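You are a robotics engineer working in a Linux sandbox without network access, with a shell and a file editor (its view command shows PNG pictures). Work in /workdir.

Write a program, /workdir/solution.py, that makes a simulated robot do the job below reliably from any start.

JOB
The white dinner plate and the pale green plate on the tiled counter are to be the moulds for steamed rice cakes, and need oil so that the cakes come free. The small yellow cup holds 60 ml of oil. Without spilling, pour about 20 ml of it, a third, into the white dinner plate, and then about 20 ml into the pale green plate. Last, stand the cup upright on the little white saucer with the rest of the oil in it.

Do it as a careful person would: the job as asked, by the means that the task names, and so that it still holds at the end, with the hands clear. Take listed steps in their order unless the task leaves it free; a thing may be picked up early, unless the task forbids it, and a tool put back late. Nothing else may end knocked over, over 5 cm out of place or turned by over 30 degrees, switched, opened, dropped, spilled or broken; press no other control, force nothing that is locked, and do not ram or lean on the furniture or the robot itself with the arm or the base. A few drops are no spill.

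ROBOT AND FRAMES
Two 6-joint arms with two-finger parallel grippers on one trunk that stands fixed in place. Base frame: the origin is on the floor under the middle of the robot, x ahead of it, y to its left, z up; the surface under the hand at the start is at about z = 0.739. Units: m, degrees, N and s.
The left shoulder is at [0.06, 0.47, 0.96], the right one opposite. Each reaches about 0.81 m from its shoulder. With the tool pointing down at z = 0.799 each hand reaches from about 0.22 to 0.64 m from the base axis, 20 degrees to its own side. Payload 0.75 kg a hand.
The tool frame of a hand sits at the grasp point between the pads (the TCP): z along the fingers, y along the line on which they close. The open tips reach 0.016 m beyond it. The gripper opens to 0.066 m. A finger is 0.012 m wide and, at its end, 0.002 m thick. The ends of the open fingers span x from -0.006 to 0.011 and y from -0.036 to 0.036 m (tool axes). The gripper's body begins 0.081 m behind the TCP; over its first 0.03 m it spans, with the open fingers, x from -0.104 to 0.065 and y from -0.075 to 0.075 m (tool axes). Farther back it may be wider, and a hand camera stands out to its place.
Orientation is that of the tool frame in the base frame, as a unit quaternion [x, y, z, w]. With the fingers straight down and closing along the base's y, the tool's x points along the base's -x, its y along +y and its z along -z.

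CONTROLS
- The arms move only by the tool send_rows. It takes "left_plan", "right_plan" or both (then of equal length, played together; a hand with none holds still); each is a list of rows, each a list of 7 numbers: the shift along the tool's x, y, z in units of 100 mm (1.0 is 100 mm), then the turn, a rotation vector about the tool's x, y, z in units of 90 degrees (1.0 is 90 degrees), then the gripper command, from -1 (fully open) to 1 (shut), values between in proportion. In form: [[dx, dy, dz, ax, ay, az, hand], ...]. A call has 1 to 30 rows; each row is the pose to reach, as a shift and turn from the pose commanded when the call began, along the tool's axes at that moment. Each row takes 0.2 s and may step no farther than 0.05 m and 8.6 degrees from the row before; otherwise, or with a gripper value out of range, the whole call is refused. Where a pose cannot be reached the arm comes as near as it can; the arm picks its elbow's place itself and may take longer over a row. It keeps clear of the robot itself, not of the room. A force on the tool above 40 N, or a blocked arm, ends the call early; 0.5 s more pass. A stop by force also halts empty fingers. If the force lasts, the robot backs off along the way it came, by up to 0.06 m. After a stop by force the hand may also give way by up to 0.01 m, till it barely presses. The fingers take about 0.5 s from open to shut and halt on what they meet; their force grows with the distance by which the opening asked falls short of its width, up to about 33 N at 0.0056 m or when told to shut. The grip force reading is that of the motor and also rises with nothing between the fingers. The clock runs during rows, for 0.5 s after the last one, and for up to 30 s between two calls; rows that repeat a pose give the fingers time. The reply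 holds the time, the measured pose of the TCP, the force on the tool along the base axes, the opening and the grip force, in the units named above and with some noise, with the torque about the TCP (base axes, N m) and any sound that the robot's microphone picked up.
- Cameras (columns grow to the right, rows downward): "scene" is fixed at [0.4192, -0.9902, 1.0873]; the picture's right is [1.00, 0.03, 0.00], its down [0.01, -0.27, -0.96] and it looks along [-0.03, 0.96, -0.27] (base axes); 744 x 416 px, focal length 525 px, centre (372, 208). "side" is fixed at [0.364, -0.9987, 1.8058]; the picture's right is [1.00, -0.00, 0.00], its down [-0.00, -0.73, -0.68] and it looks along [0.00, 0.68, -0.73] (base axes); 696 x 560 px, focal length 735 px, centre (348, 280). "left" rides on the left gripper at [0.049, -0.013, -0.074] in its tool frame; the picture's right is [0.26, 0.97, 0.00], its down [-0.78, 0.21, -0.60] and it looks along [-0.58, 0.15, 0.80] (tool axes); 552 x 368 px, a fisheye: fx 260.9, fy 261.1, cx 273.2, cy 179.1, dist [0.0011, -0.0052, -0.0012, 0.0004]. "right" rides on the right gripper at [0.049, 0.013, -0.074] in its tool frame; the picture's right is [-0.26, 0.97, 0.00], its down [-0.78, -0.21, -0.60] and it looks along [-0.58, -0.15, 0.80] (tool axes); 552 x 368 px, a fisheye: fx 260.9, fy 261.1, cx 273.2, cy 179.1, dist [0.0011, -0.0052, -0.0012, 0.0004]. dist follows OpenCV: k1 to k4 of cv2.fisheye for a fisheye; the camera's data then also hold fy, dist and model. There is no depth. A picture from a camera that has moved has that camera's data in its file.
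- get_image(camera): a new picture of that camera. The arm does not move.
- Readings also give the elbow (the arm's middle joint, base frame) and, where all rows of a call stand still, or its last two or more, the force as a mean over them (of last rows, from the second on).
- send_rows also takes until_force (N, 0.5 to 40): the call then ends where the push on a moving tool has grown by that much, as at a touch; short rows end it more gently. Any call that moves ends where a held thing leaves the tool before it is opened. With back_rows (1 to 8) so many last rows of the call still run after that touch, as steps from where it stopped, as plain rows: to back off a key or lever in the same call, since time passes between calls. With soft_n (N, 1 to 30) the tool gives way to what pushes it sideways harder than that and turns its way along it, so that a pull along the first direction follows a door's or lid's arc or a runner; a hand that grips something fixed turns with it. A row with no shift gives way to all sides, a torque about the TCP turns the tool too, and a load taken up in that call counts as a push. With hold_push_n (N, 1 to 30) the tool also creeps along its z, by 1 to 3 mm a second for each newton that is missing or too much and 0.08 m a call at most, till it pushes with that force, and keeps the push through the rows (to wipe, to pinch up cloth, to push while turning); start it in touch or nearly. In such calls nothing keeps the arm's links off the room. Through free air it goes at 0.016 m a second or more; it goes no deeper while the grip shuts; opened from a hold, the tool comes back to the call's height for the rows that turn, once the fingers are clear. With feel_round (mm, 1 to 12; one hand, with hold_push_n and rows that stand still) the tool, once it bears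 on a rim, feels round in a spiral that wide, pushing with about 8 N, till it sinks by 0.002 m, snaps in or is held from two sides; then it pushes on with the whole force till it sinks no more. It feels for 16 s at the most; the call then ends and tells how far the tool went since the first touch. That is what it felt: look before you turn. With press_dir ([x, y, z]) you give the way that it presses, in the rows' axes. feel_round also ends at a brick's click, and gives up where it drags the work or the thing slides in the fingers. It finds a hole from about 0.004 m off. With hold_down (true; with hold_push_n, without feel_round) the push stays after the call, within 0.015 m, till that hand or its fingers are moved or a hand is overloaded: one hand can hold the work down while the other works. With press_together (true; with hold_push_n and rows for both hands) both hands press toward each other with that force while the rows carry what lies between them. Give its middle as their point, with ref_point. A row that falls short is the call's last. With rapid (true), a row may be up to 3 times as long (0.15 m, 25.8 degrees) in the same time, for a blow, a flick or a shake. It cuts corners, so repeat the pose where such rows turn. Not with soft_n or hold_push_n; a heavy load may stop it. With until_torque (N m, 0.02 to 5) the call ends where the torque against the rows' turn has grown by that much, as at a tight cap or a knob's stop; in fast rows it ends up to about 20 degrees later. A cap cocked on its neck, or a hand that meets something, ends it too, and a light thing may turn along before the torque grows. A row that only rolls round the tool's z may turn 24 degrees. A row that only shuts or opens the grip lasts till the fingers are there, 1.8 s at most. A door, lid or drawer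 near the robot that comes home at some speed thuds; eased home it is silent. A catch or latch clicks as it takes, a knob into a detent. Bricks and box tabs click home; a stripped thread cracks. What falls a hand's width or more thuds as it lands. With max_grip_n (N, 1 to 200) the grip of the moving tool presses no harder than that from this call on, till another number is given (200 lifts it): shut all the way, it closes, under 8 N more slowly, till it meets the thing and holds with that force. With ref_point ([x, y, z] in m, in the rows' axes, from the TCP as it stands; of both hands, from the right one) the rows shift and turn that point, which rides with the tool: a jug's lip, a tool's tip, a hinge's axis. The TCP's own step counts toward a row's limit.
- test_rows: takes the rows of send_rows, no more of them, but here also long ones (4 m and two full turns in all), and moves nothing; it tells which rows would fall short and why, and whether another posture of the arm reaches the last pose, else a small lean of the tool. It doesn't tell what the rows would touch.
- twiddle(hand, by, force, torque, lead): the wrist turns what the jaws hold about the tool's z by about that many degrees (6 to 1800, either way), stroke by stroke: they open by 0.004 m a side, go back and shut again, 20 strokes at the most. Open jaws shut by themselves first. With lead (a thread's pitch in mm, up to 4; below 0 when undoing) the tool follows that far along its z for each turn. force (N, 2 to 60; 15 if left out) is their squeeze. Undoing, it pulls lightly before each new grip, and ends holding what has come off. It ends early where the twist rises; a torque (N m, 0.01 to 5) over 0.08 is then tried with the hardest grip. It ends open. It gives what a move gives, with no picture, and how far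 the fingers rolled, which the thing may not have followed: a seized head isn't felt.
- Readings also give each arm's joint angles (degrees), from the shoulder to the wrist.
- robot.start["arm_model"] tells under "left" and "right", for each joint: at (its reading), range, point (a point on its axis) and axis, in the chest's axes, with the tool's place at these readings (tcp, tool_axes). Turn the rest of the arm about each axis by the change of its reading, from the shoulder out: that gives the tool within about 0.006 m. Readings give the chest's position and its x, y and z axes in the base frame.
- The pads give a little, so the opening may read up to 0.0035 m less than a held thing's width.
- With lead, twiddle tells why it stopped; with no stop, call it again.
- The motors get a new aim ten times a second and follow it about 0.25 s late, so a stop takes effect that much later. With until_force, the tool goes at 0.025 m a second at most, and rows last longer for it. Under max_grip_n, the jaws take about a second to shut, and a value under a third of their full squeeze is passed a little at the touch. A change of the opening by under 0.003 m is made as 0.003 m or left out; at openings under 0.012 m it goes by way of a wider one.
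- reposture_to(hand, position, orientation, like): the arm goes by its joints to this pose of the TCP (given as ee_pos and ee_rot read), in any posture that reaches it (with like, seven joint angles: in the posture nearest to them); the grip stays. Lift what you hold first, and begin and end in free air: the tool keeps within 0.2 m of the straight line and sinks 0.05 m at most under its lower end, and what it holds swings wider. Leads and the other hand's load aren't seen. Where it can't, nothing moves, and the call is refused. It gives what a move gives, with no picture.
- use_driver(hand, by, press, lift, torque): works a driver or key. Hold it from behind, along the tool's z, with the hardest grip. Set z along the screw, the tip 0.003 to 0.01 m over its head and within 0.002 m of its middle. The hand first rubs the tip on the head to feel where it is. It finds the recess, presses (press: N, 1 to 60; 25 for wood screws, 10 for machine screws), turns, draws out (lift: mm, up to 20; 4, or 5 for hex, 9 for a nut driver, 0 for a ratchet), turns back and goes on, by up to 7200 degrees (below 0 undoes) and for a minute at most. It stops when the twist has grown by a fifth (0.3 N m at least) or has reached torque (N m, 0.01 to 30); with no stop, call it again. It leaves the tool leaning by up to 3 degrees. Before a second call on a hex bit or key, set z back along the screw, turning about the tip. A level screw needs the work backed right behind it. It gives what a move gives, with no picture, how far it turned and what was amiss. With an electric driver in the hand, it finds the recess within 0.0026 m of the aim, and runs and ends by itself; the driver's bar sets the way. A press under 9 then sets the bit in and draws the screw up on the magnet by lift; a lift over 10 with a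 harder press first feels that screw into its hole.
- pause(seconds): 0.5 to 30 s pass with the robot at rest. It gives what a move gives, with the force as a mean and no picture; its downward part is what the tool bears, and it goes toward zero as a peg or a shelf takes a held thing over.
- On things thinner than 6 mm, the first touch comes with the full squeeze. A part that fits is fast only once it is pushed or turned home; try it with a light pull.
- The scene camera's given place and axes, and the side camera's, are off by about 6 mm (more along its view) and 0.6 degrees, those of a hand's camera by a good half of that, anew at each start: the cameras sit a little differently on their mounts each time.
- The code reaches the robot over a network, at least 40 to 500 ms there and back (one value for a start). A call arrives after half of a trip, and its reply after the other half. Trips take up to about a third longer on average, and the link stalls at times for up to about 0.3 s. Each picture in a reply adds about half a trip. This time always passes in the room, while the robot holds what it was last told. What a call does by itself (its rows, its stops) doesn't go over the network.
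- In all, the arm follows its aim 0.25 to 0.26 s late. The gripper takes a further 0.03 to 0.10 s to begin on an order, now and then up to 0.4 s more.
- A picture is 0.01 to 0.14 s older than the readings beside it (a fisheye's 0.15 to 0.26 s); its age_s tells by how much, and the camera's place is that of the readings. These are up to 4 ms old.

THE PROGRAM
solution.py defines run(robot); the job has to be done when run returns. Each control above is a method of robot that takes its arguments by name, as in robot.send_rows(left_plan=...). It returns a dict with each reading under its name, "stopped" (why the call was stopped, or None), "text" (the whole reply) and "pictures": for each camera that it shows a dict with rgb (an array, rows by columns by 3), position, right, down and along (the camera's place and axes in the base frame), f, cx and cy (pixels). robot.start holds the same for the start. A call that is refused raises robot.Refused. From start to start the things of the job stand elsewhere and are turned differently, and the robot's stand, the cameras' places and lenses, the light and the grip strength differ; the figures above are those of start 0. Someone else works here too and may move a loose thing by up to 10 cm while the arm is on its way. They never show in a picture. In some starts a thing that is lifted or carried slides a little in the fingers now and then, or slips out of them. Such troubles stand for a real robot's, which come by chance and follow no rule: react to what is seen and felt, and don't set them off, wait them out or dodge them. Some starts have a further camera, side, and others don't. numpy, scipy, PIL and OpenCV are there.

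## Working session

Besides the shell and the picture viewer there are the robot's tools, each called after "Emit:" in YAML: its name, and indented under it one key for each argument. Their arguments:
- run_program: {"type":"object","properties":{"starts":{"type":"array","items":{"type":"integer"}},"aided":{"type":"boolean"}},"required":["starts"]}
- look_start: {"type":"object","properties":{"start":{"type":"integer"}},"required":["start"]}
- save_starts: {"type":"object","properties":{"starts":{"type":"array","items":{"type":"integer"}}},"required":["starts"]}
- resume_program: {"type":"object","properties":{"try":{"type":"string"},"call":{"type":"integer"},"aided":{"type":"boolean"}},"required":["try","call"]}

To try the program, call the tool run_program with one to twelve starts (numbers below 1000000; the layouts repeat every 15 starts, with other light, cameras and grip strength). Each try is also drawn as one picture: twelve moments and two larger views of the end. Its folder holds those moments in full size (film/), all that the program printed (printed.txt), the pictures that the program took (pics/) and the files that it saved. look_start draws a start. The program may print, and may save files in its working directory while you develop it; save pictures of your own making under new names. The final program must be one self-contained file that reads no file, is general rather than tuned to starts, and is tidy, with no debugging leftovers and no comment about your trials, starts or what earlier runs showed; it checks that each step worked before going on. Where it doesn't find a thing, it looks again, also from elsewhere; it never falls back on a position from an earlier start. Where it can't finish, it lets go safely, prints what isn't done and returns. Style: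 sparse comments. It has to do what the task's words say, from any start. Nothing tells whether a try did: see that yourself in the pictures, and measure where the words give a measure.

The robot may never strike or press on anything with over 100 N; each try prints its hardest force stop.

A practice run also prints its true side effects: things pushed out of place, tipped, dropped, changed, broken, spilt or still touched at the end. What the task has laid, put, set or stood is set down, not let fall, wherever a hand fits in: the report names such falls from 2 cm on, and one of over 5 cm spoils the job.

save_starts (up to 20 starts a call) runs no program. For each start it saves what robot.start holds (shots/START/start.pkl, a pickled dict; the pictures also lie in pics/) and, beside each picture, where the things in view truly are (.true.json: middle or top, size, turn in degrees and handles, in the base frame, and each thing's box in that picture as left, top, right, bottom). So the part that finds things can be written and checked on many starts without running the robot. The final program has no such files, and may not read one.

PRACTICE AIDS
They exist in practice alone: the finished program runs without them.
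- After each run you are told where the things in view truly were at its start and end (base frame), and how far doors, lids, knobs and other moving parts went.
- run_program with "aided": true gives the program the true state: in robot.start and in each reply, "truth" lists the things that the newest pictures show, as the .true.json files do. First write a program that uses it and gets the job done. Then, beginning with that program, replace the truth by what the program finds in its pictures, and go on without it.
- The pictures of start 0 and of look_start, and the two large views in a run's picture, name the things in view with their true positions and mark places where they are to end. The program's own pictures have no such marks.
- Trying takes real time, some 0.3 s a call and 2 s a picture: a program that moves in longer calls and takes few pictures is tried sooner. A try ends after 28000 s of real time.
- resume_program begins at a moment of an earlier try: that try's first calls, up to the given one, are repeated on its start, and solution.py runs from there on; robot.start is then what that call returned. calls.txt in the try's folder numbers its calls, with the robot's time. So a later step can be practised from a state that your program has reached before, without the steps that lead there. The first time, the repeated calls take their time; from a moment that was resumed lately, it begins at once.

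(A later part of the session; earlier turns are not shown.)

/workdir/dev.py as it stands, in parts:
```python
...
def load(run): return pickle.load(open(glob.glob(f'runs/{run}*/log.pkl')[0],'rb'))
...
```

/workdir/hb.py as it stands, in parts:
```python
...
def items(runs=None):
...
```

Emit:
run_program:
  starts: [75,76,77,78,79,80,81,82,83,84,85,86]

```text
start 75: the program ran to its end; ended at 223 s after 126 calls; force stops 0; side effects: none; picture: runs/025_start75/film.png
truly, at the start (base frame, m): small cup middle [0.337, -0.14, 0.767], turned 101.0 degrees; dinner plate middle [0.422, -0.357, 0.749], turned 127.0 degrees; cake plate middle [0.422, 0.204, 0.75], turned -81.0 degrees; dipping saucer middle [0.608, -0.127, 0.75], turned -36.0 degrees; hand towel middle [0.762, -0.281, 1.187], its own corners [[0.739, -0.235, 1.139], [0.756, -0.346, 1.051], [0.766, -0.278, 1.367], [0.781, -0.236, 1.13]], 19% lying open; steel dipper middle [0.752, -0.188, 1.262], turned 0.0 degrees; dish rag middle [0.692, -0.372, 0.763], its own corners [[0.717, -0.283, 0.742], [0.711, -0.419, 0.742], [0.731, -0.432, 0.844], [0.581, -0.3, 0.743]], 43% lying open; kitchen tap spout middle [0.686, -0.66, 0.976], turned to 0.0 degrees (shut -45.0, open 25.0); plastic colander middle [0.666, 0.17, 0.774], turned -90.0 degrees; round serving tray middle [0.77, -0.577, 0.99], turned -90.0 degrees; bag of garlic middle [0.689, 0.272, 1.16], turned -90.0 degrees; hand towel middle [0.766, 0.085, 1.158], its own corners [[0.751, 0.149, 1.059], [0.764, 0.017, 1.107], [0.775, 0.028, 1.069], [0.785, 0.145, 1.107]], 17% lying open
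truly, at the end (base frame, m): small cup middle [0.621, -0.127, 0.776], turned -22.0 degrees; dinner plate middle [0.422, -0.357, 0.749], turned 127.0 degrees; cake plate middle [0.422, 0.204, 0.75], turned -81.0 degrees; dipping saucer middle [0.613, -0.126, 0.75], turned -35.0 degrees; rice bowl middle [0.562, 0.425, 0.765], turned -60.0 degrees; bag of garlic middle [0.689, 0.272, 1.16], turned -90.0 degrees; infrared hob dial middle [0.41, 0.649, 0.769], turned to 0.0 degrees (shut 0.0, open 180.0); glass pot lid middle [0.695, 0.478, 0.843], turned -90.0 degrees; seasoning tub middle [0.62, 0.395, 1.331], turned -90.0 degrees; dish rag middle [0.692, -0.372, 0.763], its own corners [[0.717, -0.283, 0.742], [0.711, -0.419, 0.742], [0.731, -0.432, 0.844], [0.581, -0.3, 0.743]], 43% lying open; small steel pot middle [0.695, 0.478, 0.78], turned -55.0 degrees; plastic colander middle [0.666, 0.17, 0.774], turned -90.0 degrees; hand towel middle [0.762, -0.281, 1.187], its own corners [[0.739, -0.235, 1.139], [0.756, -0.346, 1.051], [0.766, -0.278, 1.367], [0.781, -0.236, 1.13]], 19% lying open; kitchen tap spout middle [0.686, -0.66, 0.976], turned to 0.0 degrees (shut -45.0, open 25.0); steel dipper middle [0.752, -0.188, 1.262], turned 0.0 degrees
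truly, parts that move: kitchen tap spout turns from -45 (shut) to 25 (open) degrees: 0 at the start, 0 to 0 on the way, 0 at the end; infrared hob dial turns from 0 (shut) to 180 (open) degrees: 0 at the start, 0 to 0 on the way, 0 at the end; kitchen tap lever turns from 0 (shut) to 50 (open) degrees: 0 at the start, 0 to 0 on the way, 0 at the end
poured {'dinner plate': 19.5, 'green plate': 18.8} left 20.7 t 223.1 real 1335 []

start 76: the program ran to its end; ended at 231 s after 120 calls; force stops 0; side effects: none; picture: runs/025_start76/film.png
truly, at the start (base frame, m): small cup middle [0.367, -0.011, 0.767], turned 139.0 degrees; dinner plate middle [0.442, -0.218, 0.749], turned 14.0 degrees; cake plate middle [0.423, 0.245, 0.75], turned -64.0 degrees; dipping saucer middle [0.507, 0.002, 0.75], turned -48.0 degrees; bag of garlic middle [0.689, 0.372, 1.16], turned -90.0 degrees; steel dipper middle [0.752, -0.088, 1.262], turned 0.0 degrees; plastic colander middle [0.666, 0.27, 0.774], turned -90.0 degrees
truly, at the end (base frame, m): small cup middle [0.518, 0.001, 0.776], turned 11.0 degrees; dinner plate middle [0.442, -0.218, 0.749], turned 14.0 degrees; cake plate middle [0.423, 0.245, 0.75], turned -64.0 degrees; dipping saucer middle [0.509, 0.001, 0.75], turned -48.0 degrees; bag of garlic middle [0.689, 0.372, 1.16], turned -90.0 degrees; rice bowl middle [0.562, 0.525, 0.765], turned -60.0 degrees; kitchen tap spout middle [0.686, -0.56, 0.976], turned to 0.0 degrees (shut -45.0, open 25.0); plastic colander middle [0.666, 0.27, 0.774], turned -90.0 degrees; round serving tray middle [0.77, -0.477, 0.99], turned -90.0 degrees; kitchen tap lever middle [0.679, -0.527, 0.788], turned to 0.0 degrees (shut 0.0, open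 50.0); dish rag middle [0.692, -0.272, 0.763], its own corners [[0.717, -0.183, 0.742], [0.711, -0.319, 0.742], [0.731, -0.332, 0.844], [0.581, -0.2, 0.743]], 43% lying open; glass pot lid middle [0.695, 0.578, 0.843], turned -90.0 degrees; hand towel middle [0.766, 0.185, 1.158], its own corners [[0.751, 0.249, 1.059], [0.764, 0.117, 1.107], [0.775, 0.128, 1.069], [0.785, 0.245, 1.107]], 17% lying open
truly, parts that move: kitchen tap spout turns from -45 (shut) to 25 (open) degrees: 0 at the start, 0 to 0 on the way, 0 at the end; kitchen tap lever turns from 0 (shut) to 50 (open) degrees: 0 at the start, 0 to 0 on the way, 0 at the end
poured {'dinner plate': 20.6, 'green plate': 19.2} left 19.3 t 230.5 real 1199 []

start 77: the program ran to its end; ended at 343 s after 154 calls; force stops 0; side effects: none; picture: runs/025_start77/film.png
truly, at the start (base frame, m): small cup middle [0.353, 0.077, 0.767], turned 161.0 degrees; dinner plate middle [0.409, -0.139, 0.749], turned -173.0 degrees; cake plate middle [0.393, 0.28, 0.75], turned -117.0 degrees; dipping saucer middle [0.613, 0.052, 0.75], turned 10.0 degrees; bag of garlic middle [0.689, 0.422, 1.16], turned -90.0 degrees; plastic colander middle [0.666, 0.32, 0.774], turned -90.0 degrees; hand towel middle [0.766, 0.235, 1.158], its own corners [[0.751, 0.299, 1.059], [0.764, 0.167, 1.107], [0.775, 0.178, 1.069], [0.785, 0.295, 1.107]], 17% lying open; rice bowl middle [0.562, 0.575, 0.765], turned -60.0 degrees; dish rag middle [0.692, -0.222, 0.763], its own corners [[0.717, -0.133, 0.742], [0.711, -0.269, 0.742], [0.732, -0.282, 0.844], [0.581, -0.15, 0.743]], 43% lying open
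truly, at the end (base frame, m): small cup middle [0.624, 0.053, 0.776], turned 24.0 degrees; dinner plate middle [0.409, -0.139, 0.749], turned -173.0 degrees; cake plate middle [0.393, 0.28, 0.75], turned -117.0 degrees; dipping saucer middle [0.615, 0.051, 0.75], turned 12.0 degrees; bag of garlic middle [0.689, 0.422, 1.16], turned -90.0 degrees; kitchen tap spout middle [0.686, -0.51, 0.976], turned to 0.0 degrees (shut -45.0, open 25.0); plastic colander middle [0.666, 0.32, 0.774], turned -90.0 degrees; rice bowl middle [0.562, 0.575, 0.765], turned -60.0 degrees; kitchen tap lever middle [0.679, -0.477, 0.788], turned to 0.0 degrees (shut 0.0, open 50.0); round serving tray middle [0.77, -0.427, 0.99], turned -90.0 degrees; hand towel middle [0.766, 0.235, 1.158], its own corners [[0.751, 0.299, 1.059], [0.764, 0.167, 1.107], [0.775, 0.178, 1.069], [0.785, 0.295, 1.107]], 17% lying open; dish rag middle [0.692, -0.222, 0.763], its own corners [[0.717, -0.133, 0.742], [0.711, -0.269, 0.742], [0.732, -0.282, 0.844], [0.581, -0.15, 0.743]], 43% lying open
truly, parts that move: kitchen tap spout turns from -45 (shut) to 25 (open) degrees: 0 at the start, 0 to 0 on the way, 0 at the end; kitchen tap lever turns from 0 (shut) to 50 (open) degrees: 0 at the start, 0 to 0 on the way, 0 at the end
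poured {'dinner plate': 18.9, 'green plate': 19.4} left 22.4 t 343.0 real 1726 []

start 78: the program ran to its end; ended at 258 s after 133 calls; force stops 0; side effects: none; picture: runs/025_start78/film.png
truly, at the start (base frame, m): small cup middle [0.398, 0.016, 0.767], turned -11.0 degrees; dinner plate middle [0.448, -0.342, 0.749], turned 66.0 degrees; cake plate middle [0.451, 0.213, 0.75], turned 9.0 degrees; dipping saucer middle [0.621, -0.14, 0.75], turned -78.0 degrees; plastic colander middle [0.666, 0.17, 0.774], turned -90.0 degrees; steel dipper middle [0.752, -0.188, 1.262], turned 0.0 degrees; bag of garlic middle [0.689, 0.272, 1.16], turned -90.0 degrees; hand towel middle [0.762, -0.281, 1.187], its own corners [[0.739, -0.235, 1.139], [0.756, -0.346, 1.051], [0.766, -0.278, 1.367], [0.781, -0.236, 1.13]], 19% lying open
truly, at the end (base frame, m): small cup middle [0.631, -0.142, 0.776], turned -24.0 degrees; dinner plate middle [0.448, -0.342, 0.749], turned 66.0 degrees; cake plate middle [0.451, 0.213, 0.75], turned 9.0 degrees; dipping saucer middle [0.622, -0.14, 0.75], turned -77.0 degrees; rice bowl middle [0.562, 0.425, 0.765], turned -60.0 degrees; bag of garlic middle [0.689, 0.272, 1.16], turned -90.0 degrees; infrared hob dial middle [0.41, 0.649, 0.769], turned to 0.0 degrees (shut 0.0, open 180.0); seasoning tub middle [0.62, 0.395, 1.331], turned -90.0 degrees; glass pot lid middle [0.695, 0.478, 0.843], turned -90.0 degrees; dish rag middle [0.692, -0.372, 0.763], its own corners [[0.717, -0.283, 0.742], [0.711, -0.419, 0.742], [0.731, -0.432, 0.844], [0.581, -0.3, 0.743]], 43% lying open; small steel pot middle [0.695, 0.478, 0.78], turned -55.0 degrees; plastic colander middle [0.666, 0.17, 0.774],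 turned -90.0 degrees; tub lid middle [0.62, 0.395, 1.371], turned -90.0 degrees; kitchen tap spout middle [0.686, -0.66, 0.976], turned to 0.0 degrees (shut -45.0, open 25.0); hand towel middle [0.762, -0.281, 1.187], its own corners [[0.739, -0.235, 1.139], [0.756, -0.346, 1.051], [0.766, -0.278, 1.367], [0.781, -0.236, 1.13]], 19% lying open; steel dipper middle [0.752, -0.188, 1.262], turned 0.0 degrees
truly, parts that move: kitchen tap spout turns from -45 (shut) to 25 (open) degrees: 0 at the start, 0 to 0 on the way, 0 at the end; infrared hob dial turns from 0 (shut) to 180 (open) degrees: 0 at the start, 0 to 0 on the way, 0 at the end; kitchen tap lever turns from 0 (shut) to 50 (open) degrees: 0 at the start, 0 to 0 on the way, 0 at the end
poured {'dinner plate': 19.3, 'green plate': 19.2} left 20.3 t 258.0 real 1368 []

start 79: the program ran to its end; ended at 346 s after 170 calls; force stops 0; side effects: yellow cup tipped; spilled 5 ml or g; something was spilt; picture: runs/025_start79/film.png
truly, at the start (base frame, m): small cup middle [0.368, 0.082, 0.767], turned 162.0 degrees; dinner plate middle [0.408, -0.206, 0.749], turned -171.0 degrees; cake plate middle [0.418, 0.266, 0.75], turned 27.0 degrees; dipping saucer middle [0.515, 0.011, 0.75], turned 16.0 degrees; steel dipper middle [0.752, -0.088, 1.262], turned 0.0 degrees; plastic colander middle [0.666, 0.27, 0.774], turned -90.0 degrees; bag of garlic middle [0.689, 0.372, 1.16], turned -90.0 degrees
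truly, at the end (base frame, m): small cup middle [0.444, 0.014, 0.761], turned 117.0 degrees; dinner plate middle [0.408, -0.206, 0.749], turned -171.0 degrees; cake plate middle [0.418, 0.266, 0.75], turned 27.0 degrees; dipping saucer middle [0.529, 0.01, 0.75], turned 19.0 degrees; bag of garlic middle [0.689, 0.372, 1.16], turned -90.0 degrees; rice bowl middle [0.562, 0.525, 0.765], turned -60.0 degrees; kitchen tap spout middle [0.686, -0.56, 0.976], turned to 0.0 degrees (shut -45.0, open 25.0); plastic colander middle [0.666, 0.27, 0.774], turned -90.0 degrees; round serving tray middle [0.77, -0.477, 0.99], turned -90.0 degrees; kitchen tap lever middle [0.679, -0.527, 0.788], turned to 0.0 degrees (shut 0.0, open 50.0); dish rag middle [0.692, -0.272, 0.763], its own corners [[0.717, -0.183, 0.742], [0.711, -0.319, 0.742], [0.731, -0.332, 0.844], [0.581, -0.2, 0.743]], 43% lying open; glass pot lid middle [0.695, 0.578, 0.843], turned -90.0 degrees; hand towel middle [0.766, 0.185, 1.158], its own corners [[0.751, 0.249, 1.059], [0.764, 0.117, 1.107], [0.775, 0.128, 1.069], [0.785, 0.245, 1.107]], 17% lying open
truly, parts that move: kitchen tap spout turns from -45 (shut) to 25 (open) degrees: 0 at the start, 0 to 0 on the way, 0 at the end; kitchen tap lever turns from 0 (shut) to 50 (open) degrees: 0 at the start, 0 to 0 on the way, 0 at the end
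Not done: the cup on the saucer. Reason: the cup is not to be seen standing upright.
poured {'dinner plate': 19.9, 'green plate': 20.6} left 19.7 t 345.2 real 1768 ["!! send_rows {'stopped': 'stopped in row 5 (left hand): the held thing left the", "EXC follow Upset('the cup slipped out of the fingers')", "SEARCH ['cup']", "SEARCH ['cup']", "SEARCH ['cup']"]

start 80: the program ran to its end; ended at 240 s after 123 calls; force stops 0; side effects: none; picture: runs/025_start80/film.png
truly, at the start (base frame, m): small cup middle [0.365, 0.067, 0.767], turned 130.0 degrees; dinner plate middle [0.399, -0.181, 0.749], turned -173.0 degrees; cake plate middle [0.403, 0.278, 0.75], turned -52.0 degrees; dipping saucer middle [0.522, 0.066, 0.75], turned -73.0 degrees; plastic colander middle [0.666, 0.32, 0.774], turned -90.0 degrees; bag of garlic middle [0.689, 0.422, 1.16], turned -90.0 degrees; hand towel middle [0.766, 0.235, 1.158], its own corners [[0.751, 0.299, 1.059], [0.764, 0.167, 1.107], [0.775, 0.178, 1.069], [0.785, 0.295, 1.107]], 17% lying open
truly, at the end (base frame, m): small cup middle [0.535, 0.066, 0.775], turned 11.0 degrees; dinner plate middle [0.399, -0.181, 0.749], turned -173.0 degrees; cake plate middle [0.403, 0.278, 0.75], turned -52.0 degrees; dipping saucer middle [0.526, 0.064, 0.75], turned -75.0 degrees; bag of garlic middle [0.689, 0.422, 1.16], turned -90.0 degrees; kitchen tap spout middle [0.686, -0.51, 0.976], turned to 0.0 degrees (shut -45.0, open 25.0); plastic colander middle [0.666, 0.32, 0.774], turned -90.0 degrees; rice bowl middle [0.562, 0.575, 0.765], turned -60.0 degrees; kitchen tap lever middle [0.679, -0.477, 0.788], turned to 0.0 degrees (shut 0.0, open 50.0); round serving tray middle [0.77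, -0.427, 0.99], turned -90.0 degrees; dish rag middle [0.692, -0.222, 0.763], its own corners [[0.717, -0.133, 0.742], [0.711, -0.269, 0.742], [0.732, -0.282, 0.844], [0.581, -0.15, 0.743]], 43% lying open; hand towel middle [0.766, 0.235, 1.158], its own corners [[0.751, 0.299, 1.059], [0.764, 0.167, 1.107], [0.775, 0.178, 1.069], [0.785, 0.295, 1.107]], 17% lying open
truly, parts that move: kitchen tap spout turns from -45 (shut) to 25 (open) degrees: 0 at the start, 0 to 0 on the way, 0 at the end; kitchen tap lever turns from 0 (shut) to 50 (open) degrees: 0 at the start, 0 to 0 on the way, 0 at the end
poured {'dinner plate': 19.9, 'green plate': 19.0} left 20.1 t 240.2 real 1249 []

start 81: the program ran to its end; ended at 321 s after 165 calls; force stops 0; side effects: none; picture: runs/025_start81/film.png
truly, at the start (base frame, m): small cup middle [0.534, 0.099, 0.767], turned 161.0 degrees; dinner plate middle [0.488, -0.203, 0.749], turned 131.0 degrees; cake plate middle [0.41, 0.287, 0.75], turned 84.0 degrees; dipping saucer middle [0.666, 0.119, 0.75], turned 168.0 degrees
truly, at the end (base frame, m): small cup middle [0.675, 0.109, 0.776], turned -70.0 degrees; dinner plate middle [0.488, -0.203, 0.749], turned 131.0 degrees; cake plate middle [0.41, 0.287, 0.75], turned 84.0 degrees; dipping saucer middle [0.669, 0.117, 0.75], turned 165.0 degrees; bag of garlic middle [0.739, 0.422, 1.16], turned -90.0 degrees; kitchen tap spout middle [0.736, -0.51, 0.976], turned to 0.0 degrees (shut -45.0, open 25.0); rice bowl middle [0.612, 0.575, 0.765], turned -60.0 degrees; plastic colander middle [0.716, 0.32, 0.774], turned -90.0 degrees; kitchen tap lever middle [0.729, -0.477, 0.788], turned to 0.0 degrees (shut 0.0, open 50.0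)
truly, parts that move: kitchen tap spout turns from -45 (shut) to 25 (open) degrees: 0 at the start, 0 to 0 on the way, 0 at the end; kitchen tap lever turns from 0 (shut) to 50 (open) degrees: 0 at the start, 0 to 0 on the way, 0 at the end
poured {'dinner plate': 19.8, 'green plate': 20.1} left 20.1 t 320.9 real 1626 []

start 82: the program ran to its end; ended at 286 s after 153 calls; force stops 0; side effects: none; picture: runs/025_start82/film.png
truly, at the start (base frame, m): small cup middle [0.418, -0.025, 0.767], turned 64.0 degrees; dinner plate middle [0.436, -0.226, 0.749], turned 153.0 degrees; cake plate middle [0.435, 0.277, 0.75], turned -160.0 degrees; dipping saucer middle [0.538, 0.0, 0.75], turned -36.0 degrees; plastic colander middle [0.666, 0.27, 0.774], turned -90.0 degrees; bag of garlic middle [0.689, 0.372, 1.16], turned -90.0 degrees; dish rag middle [0.692, -0.272, 0.763], its own corners [[0.717, -0.183, 0.742], [0.711, -0.319, 0.742], [0.731, -0.332, 0.844], [0.581, -0.2, 0.743]], 43% lying open; steel dipper middle [0.752, -0.088, 1.262], turned 0.0 degrees; hand towel middle [0.766, 0.185, 1.158], its own corners [[0.751, 0.249, 1.059], [0.764, 0.117, 1.107], [0.775, 0.128, 1.069], [0.785, 0.245, 1.107]], 17% lying open; hand towel middle [0.762, -0.181, 1.187], its own corners [[0.739, -0.135, 1.139], [0.756, -0.246, 1.051], [0.766, -0.178, 1.367], [0.782, -0.136, 1.13]], 19% lying open
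truly, at the end (base frame, m): small cup middle [0.536, 0.013, 0.775], turned 96.0 degrees; dinner plate middle [0.436, -0.226, 0.749], turned 153.0 degrees; cake plate middle [0.435, 0.277, 0.75], turned -160.0 degrees; dipping saucer middle [0.538, 0.003, 0.75], turned -38.0 degrees; bag of garlic middle [0.689, 0.372, 1.16], turned -90.0 degrees; rice bowl middle [0.562, 0.525, 0.765], turned -60.0 degrees; kitchen tap spout middle [0.686, -0.56, 0.976], turned to 0.0 degrees (shut -45.0, open 25.0); plastic colander middle [0.666, 0.27, 0.774], turned -90.0 degrees; kitchen tap lever middle [0.679, -0.527, 0.788], turned to 0.0 degrees (shut 0.0, open 50.0); dish rag middle [0.692, -0.272, 0.763], its own corners [[0.717, -0.183, 0.742], [0.711, -0.319, 0.742], [0.731, -0.332, 0.844], [0.581, -0.2, 0.743]], 43% lying open; round serving tray middle [0.77, -0.477, 0.99], turned -90.0 degrees; glass pot lid middle [0.695, 0.578, 0.843], turned -90.0 degrees; hand towel middle [0.766, 0.185, 1.158], its own corners [[0.751, 0.249, 1.059], [0.764, 0.117, 1.107], [0.775, 0.128, 1.069], [0.785, 0.245, 1.107]], 17% lying open
truly, parts that move: kitchen tap spout turns from -45 (shut) to 25 (open) degrees: 0 at the start, 0 to 0 on the way, 0 at the end; kitchen tap lever turns from 0 (shut) to 50 (open) degrees: 0 at the start, 0 to 0 on the way, 0 at the end
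poured {'dinner plate': 20.3, 'green plate': 20.6} left 18.5 t 285.7 real 1485 ["EXC close_on Upset('the cup slid down in the fingers')"]

start 83: the program ran to its end; ended at 317 s after 149 calls; force stops 0; side effects: spilled 6 ml or g; something was spilt; picture: runs/025_start83/film.png
truly, at the start (base frame, m): small cup middle [0.409, -0.042, 0.767], turned 118.0 degrees; dinner plate middle [0.423, -0.271, 0.749], turned 59.0 degrees; cake plate middle [0.367, 0.127, 0.75], turned 82.0 degrees; dipping saucer middle [0.58, -0.016, 0.75], turned -153.0 degrees; dish rag middle [0.692, -0.272, 0.763], its own corners [[0.717, -0.183, 0.742], [0.711, -0.319, 0.742], [0.731, -0.332, 0.844], [0.581, -0.2, 0.743]], 43% lying open; steel dipper middle [0.752, -0.088, 1.262], turned 0.0 degrees; hand towel middle [0.762, -0.181, 1.187], its own corners [[0.739, -0.135, 1.139], [0.756, -0.246, 1.051], [0.766, -0.178, 1.367], [0.782, -0.136, 1.13]], 19% lying open; plastic colander middle [0.666, 0.27, 0.774], turned -90.0 degrees
truly, at the end (base frame, m): small cup middle [0.592, -0.017, 0.776], turned -1.0 degrees; dinner plate middle [0.423, -0.271, 0.749], turned 59.0 degrees; cake plate middle [0.367, 0.127, 0.75], turned 82.0 degrees; dipping saucer middle [0.583, -0.016, 0.75], turned -151.0 degrees; bag of garlic middle [0.689, 0.372, 1.16], turned -90.0 degrees; rice bowl middle [0.562, 0.525, 0.765], turned -60.0 degrees; kitchen tap spout middle [0.686, -0.56, 0.976], turned to 0.0 degrees (shut -45.0, open 25.0); plastic colander middle [0.666, 0.27, 0.774], turned -90.0 degrees; kitchen tap lever middle [0.679, -0.527, 0.788], turned to 0.0 degrees (shut 0.0, open 50.0); round serving tray middle [0.77, -0.477, 0.99], turned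 -90.0 degrees; dish rag middle [0.692, -0.272, 0.763], its own corners [[0.717, -0.183, 0.742], [0.711, -0.319, 0.742], [0.731, -0.332, 0.844], [0.581, -0.2, 0.743]], 43% lying open; glass pot lid middle [0.695, 0.578, 0.843], turned -90.0 degrees; hand towel middle [0.766, 0.185, 1.158], its own corners [[0.751, 0.249, 1.059], [0.764, 0.117, 1.107], [0.775, 0.128, 1.069], [0.785, 0.245, 1.107]], 17% lying open
truly, parts that move: kitchen tap spout turns from -45 (shut) to 25 (open) degrees: 0 at the start, 0 to 0 on the way, 0 at the end; kitchen tap lever turns from 0 (shut) to 50 (open) degrees: 0 at the start, 0 to 0 on the way, 0 at the end
poured {'dinner plate': 19.4, 'green plate': 17.9} left 17.2 t 316.6 real 1640 ["EXC close_on Upset('the cup slid down in the fingers')"]

start 84: the program ran to its end; ended at 308 s after 165 calls; force stops 1, the hardest at 40 N; side effects: none; picture: runs/025_start84/film.png
truly, at the start (base frame, m): small cup middle [0.399, 0.074, 0.767], turned 34.0 degrees; dinner plate middle [0.44, -0.159, 0.749], turned 37.0 degrees; cake plate middle [0.368, 0.36, 0.75], turned -82.0 degrees; dipping saucer middle [0.588, 0.137, 0.75], turned 83.0 degrees; bag of garlic middle [0.689, 0.422, 1.16], turned -90.0 degrees; hand towel middle [0.766, 0.235, 1.158], its own corners [[0.751, 0.3, 1.059], [0.764, 0.168, 1.107], [0.775, 0.178, 1.069], [0.785, 0.296, 1.107]], 17% lying open; plastic colander middle [0.666, 0.32, 0.774], turned -90.0 degrees; steel dipper middle [0.752, -0.038, 1.262], turned 0.0 degrees
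truly, at the end (base frame, m): small cup middle [0.601, 0.139, 0.777], turned 20.0 degrees; dinner plate middle [0.44, -0.159, 0.749], turned 37.0 degrees; cake plate middle [0.368, 0.36, 0.75], turned -82.0 degrees; dipping saucer middle [0.589, 0.137, 0.75], turned 80.0 degrees; bag of garlic middle [0.689, 0.422, 1.16], turned -90.0 degrees; kitchen tap spout middle [0.686, -0.51, 0.976], turned to 0.0 degrees (shut -45.0, open 25.0); plastic colander middle [0.666, 0.32, 0.774], turned -90.0 degrees; rice bowl middle [0.562, 0.575, 0.765], turned -60.0 degrees; kitchen tap lever middle [0.679, -0.477, 0.788], turned to 0.0 degrees (shut 0.0, open 50.0); round serving tray middle [0.77, -0.427, 0.99], turned -90.0 degrees; hand towel middle [0.766, 0.235, 1.158], its own corners [[0.751, 0.3, 1.059], [0.764, 0.168, 1.107], [0.775, 0.178, 1.069], [0.785, 0.296, 1.107]], 17% lying open; dish rag middle [0.692, -0.221, 0.763], its own corners [[0.717, -0.133, 0.742], [0.711, -0.269, 0.742], [0.732, -0.281, 0.844], [0.581, -0.15, 0.743]], 43% lying open
truly, parts that move: kitchen tap lever turns from 0 (shut) to 50 (open) degrees: 0 at the start, 0 to 0 on the way, 0 at the end; kitchen tap spout turns from -45 (shut) to 25 (open) degrees: 0 at the start, 0 to 0 on the way, 0 at the end; infrared hob dial turns from 0 (shut) to 180 (open) degrees: 0 at the start, 0 to 0 on the way, 0 at the end
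poured {'dinner plate': 20.2, 'green plate': 19.2} left 20.4 t 308.2 real 1765 ["!! send_rows {'stopped': 'stopped in row 10 (right hand): the force on the tool", "EXC follow Upset('the right arm was stopped (stopped in row 10 (right hand): th", "!! send_rows {'stops so far': '1, the hardest at 40 N'}", "!! send_rows {'stops so far': '1, the hardest at 40 N'}", "!! send_rows {'stops so far': '1, the hardest at 40 N'}"]

start 85: the program ran to its end; ended at 257 s after 124 calls; force stops 0; side effects: none; picture: runs/025_start85/film.png
truly, at the start (base frame, m): small cup middle [0.418, 0.035, 0.767], turned -17.0 degrees; dinner plate middle [0.407, -0.204, 0.749], turned -26.0 degrees; cake plate middle [0.418, 0.261, 0.75], turned 167.0 degrees; dipping saucer middle [0.587, 0.091, 0.75], turned 84.0 degrees; plastic colander middle [0.666, 0.32, 0.774], turned -90.0 degrees; bag of garlic middle [0.689, 0.422, 1.16], turned -90.0 degrees; hand towel middle [0.766, 0.235, 1.158], its own corners [[0.751, 0.299, 1.059], [0.764, 0.167, 1.107], [0.775, 0.178, 1.069], [0.785, 0.295, 1.107]], 17% lying open
truly, at the end (base frame, m): small cup middle [0.593, 0.079, 0.776], turned -83.0 degrees; dinner plate middle [0.407, -0.204, 0.749], turned -26.0 degrees; cake plate middle [0.418, 0.261, 0.75], turned 167.0 degrees; dipping saucer middle [0.59, 0.087, 0.75], turned 85.0 degrees; bag of garlic middle [0.689, 0.422, 1.16], turned -90.0 degrees; kitchen tap spout middle [0.686, -0.51, 0.976], turned to 0.0 degrees (shut -45.0, open 25.0); plastic colander middle [0.666, 0.32, 0.774], turned -90.0 degrees; rice bowl middle [0.562, 0.575, 0.765], turned -60.0 degrees; kitchen tap lever middle [0.679, -0.477, 0.788], turned to 0.0 degrees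 (shut 0.0, open 50.0); round serving tray middle [0.77, -0.427, 0.99], turned -90.0 degrees; hand towel middle [0.766, 0.235, 1.158], its own corners [[0.751, 0.299, 1.059], [0.764, 0.167, 1.107], [0.775, 0.178, 1.069], [0.785, 0.295, 1.107]], 17% lying open; dish rag middle [0.692, -0.222, 0.763], its own corners [[0.717, -0.133, 0.742], [0.711, -0.269, 0.742], [0.732, -0.282, 0.844], [0.581, -0.15, 0.743]], 43% lying open
truly, parts that move: kitchen tap spout turns from -45 (shut) to 25 (open) degrees: 0 at the start, 0 to 0 on the way, 0 at the end; kitchen tap lever turns from 0 (shut) to 50 (open) degrees: 0 at the start, 0 to 0 on the way, 0 at the end
poured {'dinner plate': 20.0, 'green plate': 18.8} left 20.6 t 256.7 real 1363 []

start 86: the program ran to its end; ended at 93 s after 43 calls; force stops 0; side effects: yellow cup tipped; spilled 58 ml or g; something was spilt; picture: runs/025_start86/film.png
truly, at the start (base frame, m): small cup middle [0.446, -0.022, 0.767], turned -98.0 degrees; dinner plate middle [0.421, -0.263, 0.749], turned 77.0 degrees; cake plate middle [0.393, 0.226, 0.75], turned 143.0 degrees; dipping saucer middle [0.612, -0.154, 0.75], turned 91.0 degrees; steel dipper middle [0.752, -0.138, 1.262], turned 0.0 degrees
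truly, at the end (base frame, m): small cup middle [0.429, -0.026, 0.757], turned -91.0 degrees; dinner plate middle [0.421, -0.263, 0.749], turned 77.0 degrees; cake plate middle [0.393, 0.226, 0.75], turned 143.0 degrees; dipping saucer middle [0.612, -0.154, 0.75], turned 91.0 degrees; bag of garlic middle [0.689, 0.322, 1.16], turned -90.0 degrees; rice bowl middle [0.562, 0.475, 0.765], turned -60.0 degrees; plastic colander middle [0.666, 0.22, 0.774], turned -90.0 degrees; kitchen tap spout middle [0.686, -0.61, 0.976], turned to 0.0 degrees (shut -45.0, open 25.0); glass pot lid middle [0.695, 0.528, 0.843], turned -90.0 degrees; seasoning tub middle [0.62, 0.445, 1.331], turned -90.0 degrees; dish rag middle [0.692, -0.322, 0.763], its own corners [[0.717, -0.233, 0.742], [0.711, -0.369, 0.742], [0.731, -0.382, 0.844], [0.581, -0.25, 0.743]], 43% lying open; infrared hob dial middle [0.41, 0.699, 0.769], turned to 0.0 degrees (shut 0.0, open 180.0); round serving tray middle [0.77, -0.527, 0.99], turned -90.0 degrees; small steel pot middle [0.695, 0.528, 0.78], turned -55.0 degrees; hand towel middle [0.762, -0.231, 1.187], its own corners [[0.739, -0.185, 1.139], [0.756, -0.296, 1.051], [0.766, -0.228, 1.367], [0.781, -0.186, 1.13]], 19% lying open; kitchen tap lever middle [0.679, -0.577, 0.788], turned to 0.0 degrees (shut 0.0, open 50.0)
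truly, parts that move: kitchen tap spout turns from -45 (shut) to 25 (open) degrees: 0 at the start, 0 to 0 on the way, 0 at the end; kitchen tap lever turns from 0 (shut) to 50 (open) degrees: 0 at the start, 0 to 0 on the way, 0 at the end; infrared hob dial turns from 0 (shut) to 180 (open) degrees: 0 at the start, 0 to 0 on the way, 0 at the end
Not done: oil in the dinner plate, oil in the green plate, the cup on the saucer. Reason: the cup is not to be seen standing upright.
poured {'dinner plate': 0.0, 'green plate': 0.0} left None t 92.9 real 488 ["!! send_rows {'stopped': 'stopped in row 7 (right hand): the held thing left th", "EXC follow Upset('the cup slipped out of the fingers')", "SEARCH ['cup']", "SEARCH ['cup']", "SEARCH ['cup']"]
```

```bash
cd /workdir && cat tr.sh; grep -v "^.\{11\}    \(tips\|up\)" runs/025_start86/trace.txt | cut -c1-220 | sed -n 1,70p
```

```text
#!/bin/bash
# tr.sh run start from to : compact trace
awk -v a=$3 -v b=$4 '$1>=a && $1<=b' runs/$1_start$2/trace.txt | grep -v '    up \|tips' | sed 's/\.0\b//g; s/  */ /g; s/np.float64//g' | cut -c1-${5:-170}
  0    0.0 pic 0 right overview None
  0    0.0     put dinner plate [436.0 -257.0 760.0]
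  0    0.0     dinner plate seen [436.0 -257.0 760.0] [436.0 -257.0 760.0]  sd 4.9 dq [-0.0 -0.0 0.0 0.0 0.0 -0.0]
  0    0.0     put green plate [388.0 227.0 767.0]
  0    0.0     green plate seen [388.0 227.0 767.0] [388.0 223.0 763.0]  sd 18.5 dq [0.0 -0.1 0.1 -0.3 0.3 -0.0]
  0    0.0     put saucer [624.0 -145.0 767.0]
  0    0.0     saucer seen [624.0 -145.0 767.0] [619.0 -146.0 764.0]  sd 13.0 dq [-0.0 -0.1 0.1 0.1 0.6 -0.0]
  0    0.0     cup False handle False
  0    0.0 pic 0 left overview None
  0    0.0     dinner plate seen [402.0 -266.0 756.0] [424.0 -261.0 760.0]  sd 11.3 dq [0.4 0.0 -0.1 1.2 -0.5 -0.8]
  0    0.0     green plate seen [396.0 230.0 753.0] [393.0 234.0 758.0]  sd 6.2 dq [0.3 0.3 -0.4 1.4 0.3 -1.3]
  0    0.0     put cup [459.0 -0.0 783.0]
  0    0.0     cup seen [459.0 -0.0 783.0] [460.0 -0.0 784.0]  sd 19.9 dq [0.3 0.3 -0.4 1.5 0.3 -1.3]
  0    0.0     cup True handle False
  1    5.3   move right n=14 to [381.0 -364.0 1018.0] err [1.7 0.0 -3.1] [0.1 -0.0 0.1] q [23.0 79.0 88.0 -9.0 86.0 -57.0] lead [0.0 1.1 0.2 -0.4 0.2 -0.0] w 0.0661
  2    8.8   move left n=14 to [381.0 364.0 1018.0] err [0.8 -0.1 -4.0] [-0.4 0.2 -0.2] q [-23.0 78.0 88.0 6.0 86.0 58.0] lead [-0.1 1.0 -0.0 0.7 0.3 -0.3] w 0.0661
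  3    8.8 pic 1 right overview None
  3    8.8     dinner plate seen [428.0 -263.0 755.0] [423.0 -263.0 757.0]  sd 3.8 dq [-0.2 0.3 -0.1 1.1 1.3 1.2]
  3    8.8     green plate seen [388.0 234.0 754.0] [387.0 236.0 758.0]  sd 15.8 dq [-0.4 0.3 -0.2 1.5 1.3 1.0]
  3    8.8     saucer seen [613.0 -149.0 763.0] [612.0 -148.0 762.0]  sd 11.7 dq [-0.4 0.2 -0.2 1.5 1.4 0.9]
  3    8.8     cup seen [450.0 23.0 780.0] [451.0 22.0 780.0]  sd 20.5 dq [-0.5 0.2 -0.2 1.5 1.4 0.9]
  3    8.8     cup True handle False
  4    8.8 pic 2 left overview None
  4    8.8     dinner plate seen [423.0 -265.0 761.0] [422.0 -264.0 759.0]  sd 15.2 dq [0.2 0.5 -0.4 1.1 0.5 -1.2]
  4    8.8     green plate seen [389.0 232.0 761.0] [389.0 232.0 761.0]  sd 6.0 dq [0.2 0.5 -0.4 1.1 0.6 -1.3]
  4    8.8     saucer seen [619.0 -161.0 754.0] [619.0 -161.0 754.0]  sd 23.9 dq [0.2 0.5 -0.4 1.1 0.6 -1.3]
  4    8.8     cup seen [451.0 -13.0 786.0] [452.0 -13.0 786.0]  sd 20.1 dq [0.2 0.5 -0.5 1.2 0.5 -1.3]
  4    8.8     cup True handle False
  4    8.8 PLAN grasp dinner plate right lean 8 facing -130 handle False
  5   14.2   move right n=12 to [432.0 -20.0 873.0] err [-0.2 -1.6 -1.8] [-0.6 -0.1 0.0] q [51.0 31.0 42.0 -2.0 71.0 -0.0] lead [0.1 -0.4 -0.5 0.2 0.0 0.0] w 0.0661
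  6   14.2 pic 3 right pick_up None
  6   14.2     cup seen [447.0 -2.0 801.0] [448.0 -2.0 797.0]  sd 2.5 dq [-0.7 -0.3 -0.4 1.5 1.1 0.8]
  6   14.2     cup True handle -96
  6   14.2 PLAN grasp dinner plate right lean 8 facing -146 handle -96
  7   16.5   move right n=5 to [426.0 -16.0 873.0] err [1.9 0.5 0.8] [-0.1 -0.2 -0.1] q [53.0 31.0 40.0 -4.0 72.0 18.0] lead [0.2 2.0 0.4 0.1 -0.3 0.0] w 0.0661
  8   16.5 pic 4 right pick_up None
  8   16.5     cup seen [447.0 -2.0 797.0] [447.0 -2.0 796.0]  sd 2.6 dq [-0.7 -0.4 -0.5 1.6 1.2 0.7]
  8   16.5     cup True handle -96
  9   18.7   move right n=4 to [443.0 -5.0 825.0] err [-1.5 -1.1 -2.5] [-0.4 0.5 -0.2] q [52.0 23.0 34.0 -4.0 71.0 17.0] lead [-0.1 -0.2 -0.2 -0.0 -0.5 -0.3] w 0.0661
 10   18.7 pic 5 right pick_up None
 10   18.7     cup seen [446.0 -2.0 795.0] [446.0 -3.0 795.0]  sd 1.5 dq [-0.8 -0.5 -0.5 1.6 1.3 0.7]
 10   18.7     cup True handle -96
 10   18.7 CLOSE ON [446.0 -3.0 795.0]
 11   21.4   move right n=7 to [448.0 -1.0 774.0] err [1.2 0.0 -0.5] [-0.5 0.5 0.2] q [52.0 16.0 31.0 -4.0 68.0 17.0] lead [0.0 0.8 2.0 -0.2 -2.1 0.1] w 0.0661
 12   21.4 pic 6 right close_on None
 12   21.4     in hand ('[2.0 1.5 -21.1]', '[-6.7 0.1]') guess [0.9 0.6 -21.3] [-7.3 -0.1]
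 15   28.2 !! send_rows {'stopped': 'stopped in row 7 (right hand): the held thing left the tool; the commanded pose is now the measured one', 'stopped in row 7 (right hand)': 'the held thing left the tool; the commanded
 15   28.2 EXC follow Upset('the cup slipped out of the fingers')
 15   28.2     put cup [451.0 1.0 809.0]
 18   33.2   move right n=7 to [440.0 -6.0 894.0] err [1.0 -1.7 -3.7] [-0.3 0.0 0.1] q [52.0 27.0 29.0 -4.0 79.0 17.0] lead [0.3 1.8 -0.2 0.1 0.1 0.2] w 0.0099
 19   35.0 PLAN grasp dinner plate right lean 8 facing -130 handle False
 20   36.8   move right n=5 to [433.0 -19.0 873.0] err [0.1 2.6 2.4] [0.5 -0.4 -0.0] q [51.0 32.0 41.0 -2.0 71.0 -0.0] lead [-0.2 1.6 0.5 0.3 -0.3 -0.4] w 0.0661
 21   36.8 pic 7 right pick_up None
 21   36.8     cup False handle False
 21   36.8 SEARCH ['cup']
 22   40.6   move right n=12 to [381.0 -364.0 1018.0] err [-0.2 -0.3 -0.5] [1.0 -0.2 0.1] q [23.0 80.0 89.0 -9.0 85.0 -57.0] lead [0.4 0.5 -0.1 -0.8 0.8 0.3] w 0.0661
 23   40.6 pic 8 right overview None
 23   40.6     cup False handle False
 23   40.6 PLAN grasp dinner plate right lean 8 facing -130 handle False
 24   44.3   move right n=12 to [433.0 -19.0 873.0] err [-1.3 -1.6 5.4] [0.2 -0.5 0.1] q [51.0 33.0 42.0 -2.0 71.0 -0.0] lead [0.0 -1.3 -1.4 0.0 0.9 0.0] w 0.0661
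 25   44.3 pic 9 right pick_up None
 25   44.3     cup False handle False
 25   44.3 SEARCH ['cup']
 26   48.2   move right n=12 to [381.0 -364.0 1018.0] err [-1.2 0.3 -3.5] [0.8 0.2 -0.1] q [24.0 79.0 89.0 -9.0 85.0 -57.0] lead [0.4 0.6 -0.6 -0.9 1.4 0.3] w 0.0661
 27   48.2 pic 10 right overview None
 27   48.2     cup seen [418.0 -64.0 823.0] [417.0 -65.0 820.0]  sd 17.8 dq [-0.7 -0.4 -0.3 1.5 1.3 0.8]
 27   48.2     cup True handle False
 27   48.2 PLAN grasp dinner plate right lean 0 facing 125 handle False
 28   53.8   move right n=21 to [415.0 -29.0 872.0] err [-0.7 -3.5 4.4] [-0.5 -0.4 0.1] q [52.0 30.0 37.0 -2.0 82.0 105.0] lead [0.0 -1.4 -1.5 0.2 0.9 0.1] w 0.0661
 29   53.8 pic 11 right pick_up None
```

View /workdir/runs/025_start86/film.png

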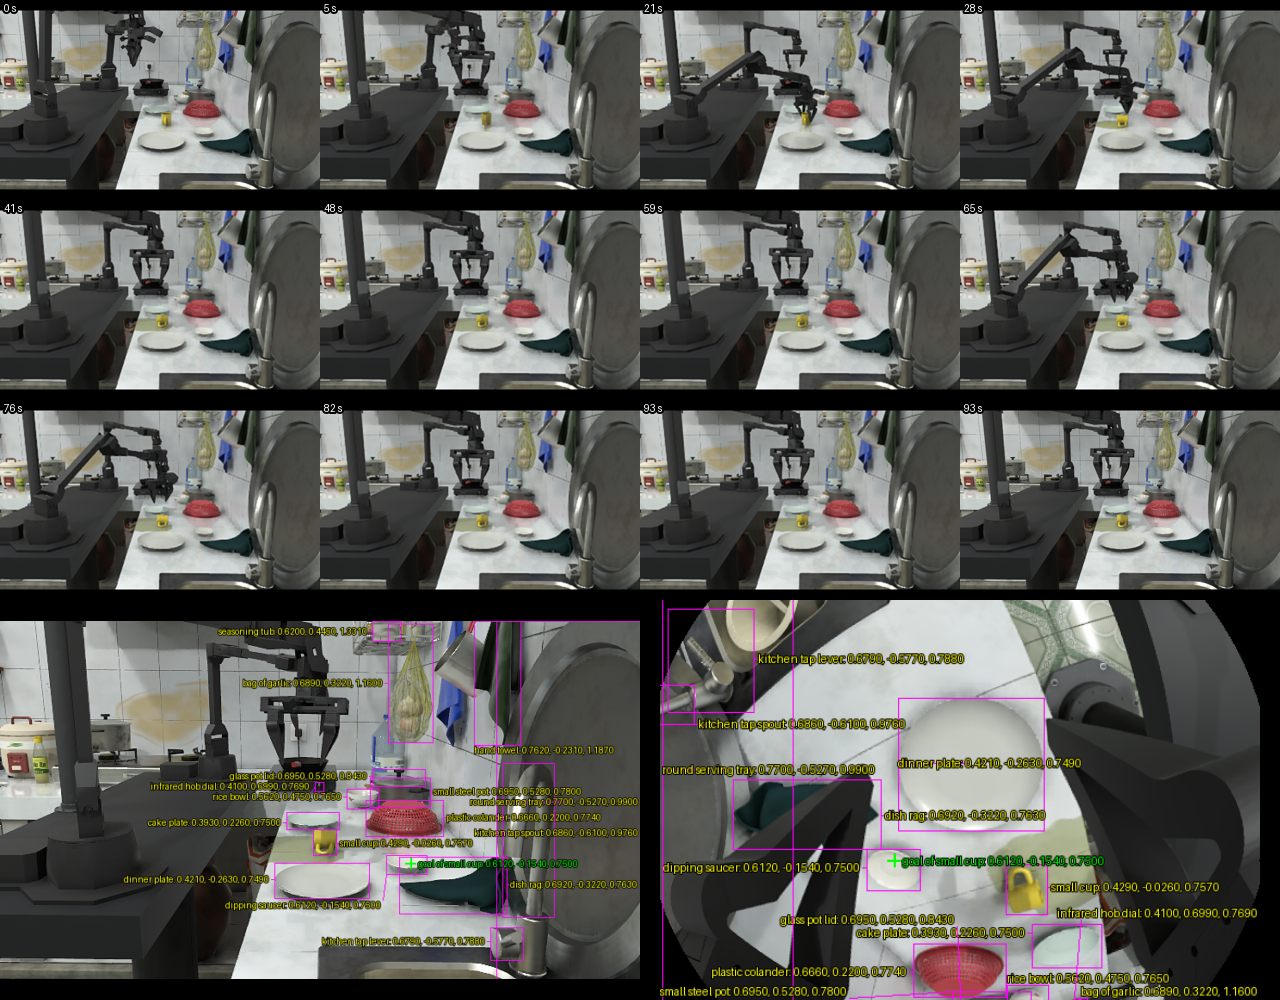

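```bash
cd /workdir && cat t50.py | head -50; cat t60.py; python3 - <<'E'
import pickle, numpy as np
for st,a,b in ((86,11,19),):
    L=pickle.load(open(f'runs/025_start{st}/log.pkl','rb'))
    for e in L:
        if e['kind']=='call' and a<=e['call']<=b:
            r=e['reply']; s='right'
            print(e['call'], e['name'], r.get('t'), r.get(s+'_ee_pos'), r.get(s+'_grip_width'), r.get(s+'_grasp_force'), r.get(s+'_ft_force'), {k:v for k,v in r.items() if 'sound' in k or 'heard' in k}, len(e['kw'].get(s+'_plan',[])))
E
```

```text
import sys,re,glob,ast
import numpy as np
lifts=carries=0
for d in sorted(x for g in sys.argv[1:] for x in glob.glob(f'runs/{g}_*')):
    try: L=open(d+'/trace.txt').read().split('\n')
    except: continue
    phase=None; ev=[]; n=0; oil=None
    for l in L:
        if 'CLOSE ON' in l: phase='pre'; n+=1
        if ' pic ' in l: mode=l.split()[5]
        if 'TIP' in l: phase='tip'
        if 'slipped' in l and 'EXC' in l: ev.append(f'OUT@{n}:{"lift" if phase=="pre" else phase}')
        if 'in hand' in l and mode=='watch' and 'None' not in l:
            a=[np.array(x.split(),float) for x in re.findall(r'\[([^\]]*)\]',l)]
            sl=(a[0]-a[2]); 
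            if np.linalg.norm(sl)>6: ev.append(f'slide@{n}:{"lift" if phase=="pre" else phase} {np.linalg.norm(sl):.0f}mm(x{sl[0]:.0f} y{sl[1]:.0f}) {a[1][0]-a[3][0]:.0f}deg')
            phase='carry'
    lifts+=n
    if ev: print(d[5:],n,ev)
print('lifts',lifts)
import pickle,sys,numpy as np
run,a,b=sys.argv[1],int(sys.argv[2]),int(sys.argv[3])
L=pickle.load(open(f'runs/{run}/log.pkl','rb'))
np.set_printoptions(precision=3,suppress=True,linewidth=170)
for x in L:
    if x['kind']=='call' and a<=x['call']<=b:
        r=x['reply']; kw=x['kw']
        side='right' if 'right_plan' in kw else 'left' if 'left_plan' in kw else None
        print(x['call'],x['name'],r.get('t'),r.get('stopped'))
        if side:
            P=np.array(kw[side+'_plan']); print('  rows',len(P),'last',P[-1],{k:v for k,v in kw.items() if 'plan' not in k})
            print('  ',r[side+'_ee_pos'],r[side+'_ft_force'],r[side+'_grip_width'],r[side+'_grasp_force'])
        t=[t for t in r.get('truth',[]) if t['name']=='small cup']
        if t: print('  cup',t[0]['centre'],t[0]['yaw'],t[0].get('tilt'))
11 send_rows 21.4 [0.4495, 0.0035, 0.7765] 0.0661 0.1 [-16.7, -20.5, 3.7] {} 7
12 get_image None None None None None {} 0
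13 send_rows 24.3 [0.4503, 0.004, 0.7732] 0.049 2.7 [-8.7, -10.8, 1.8] {} 3
14 send_rows 25.6 [0.4503, 0.0041, 0.7732] 0.0481 31.6 [8.6, 10.5, 2.2] {} 3
15 send_rows 28.2 [0.4506, 0.0055, 0.8121] 0.0 26.4 [10.6, 14.3, 1.1] {} 7
16 send_rows 29.5 [0.4505, 0.0054, 0.8119] 0.0 25.5 [9.3, 12.4, 0.6] {} 3
17 send_rows 31.1 [0.4503, 0.0055, 0.8119] 0.0099 0.0 [-1.9, -1.8, 0.3] {} 3
18 send_rows 33.2 [0.4414, -0.0037, 0.8931] 0.0099 0.2 [0.1, -0.9, -8.6] {} 7
19 send_rows 35.0 [0.4406, -0.0014, 0.8981] 0.0661 0.0 [20.4, 26.3, 2.0] {} 3
```

```bash
cd /workdir && for s in 79 82 83 84; do echo == $s; grep -n "EXC\|REST\|!!" runs/025_start$s/trace.txt | grep -v "stops so far'" | cut -c1-200 | head; done
```

```text
== 79
245:142  294.4 !! send_rows {'stopped': 'stopped in row 5 (left hand): the held thing left the tool; the commanded pose is now the measured one', 'stopped in row 5 (left hand)': 'the held thing left t
246:142  294.4 EXC follow Upset('the cup slipped out of the fingers')
297:170  345.2 EXC take Unfinished('the cup is not to be seen standing upright')
== 82
49: 14   27.2 REST
59: 25   44.2 EXC close_on Upset('the cup slid down in the fingers')
== 83
52: 14   31.1 REST
61: 24   53.1 EXC close_on Upset('the cup slid down in the fingers')
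== 84
59: 22   43.9 EXC follow Upset('the right arm was stopped (stopped in row 10 (right hand): the force on the tool passed its limit at 40 N (the readings are from after the stop); the commanded pose is 
```

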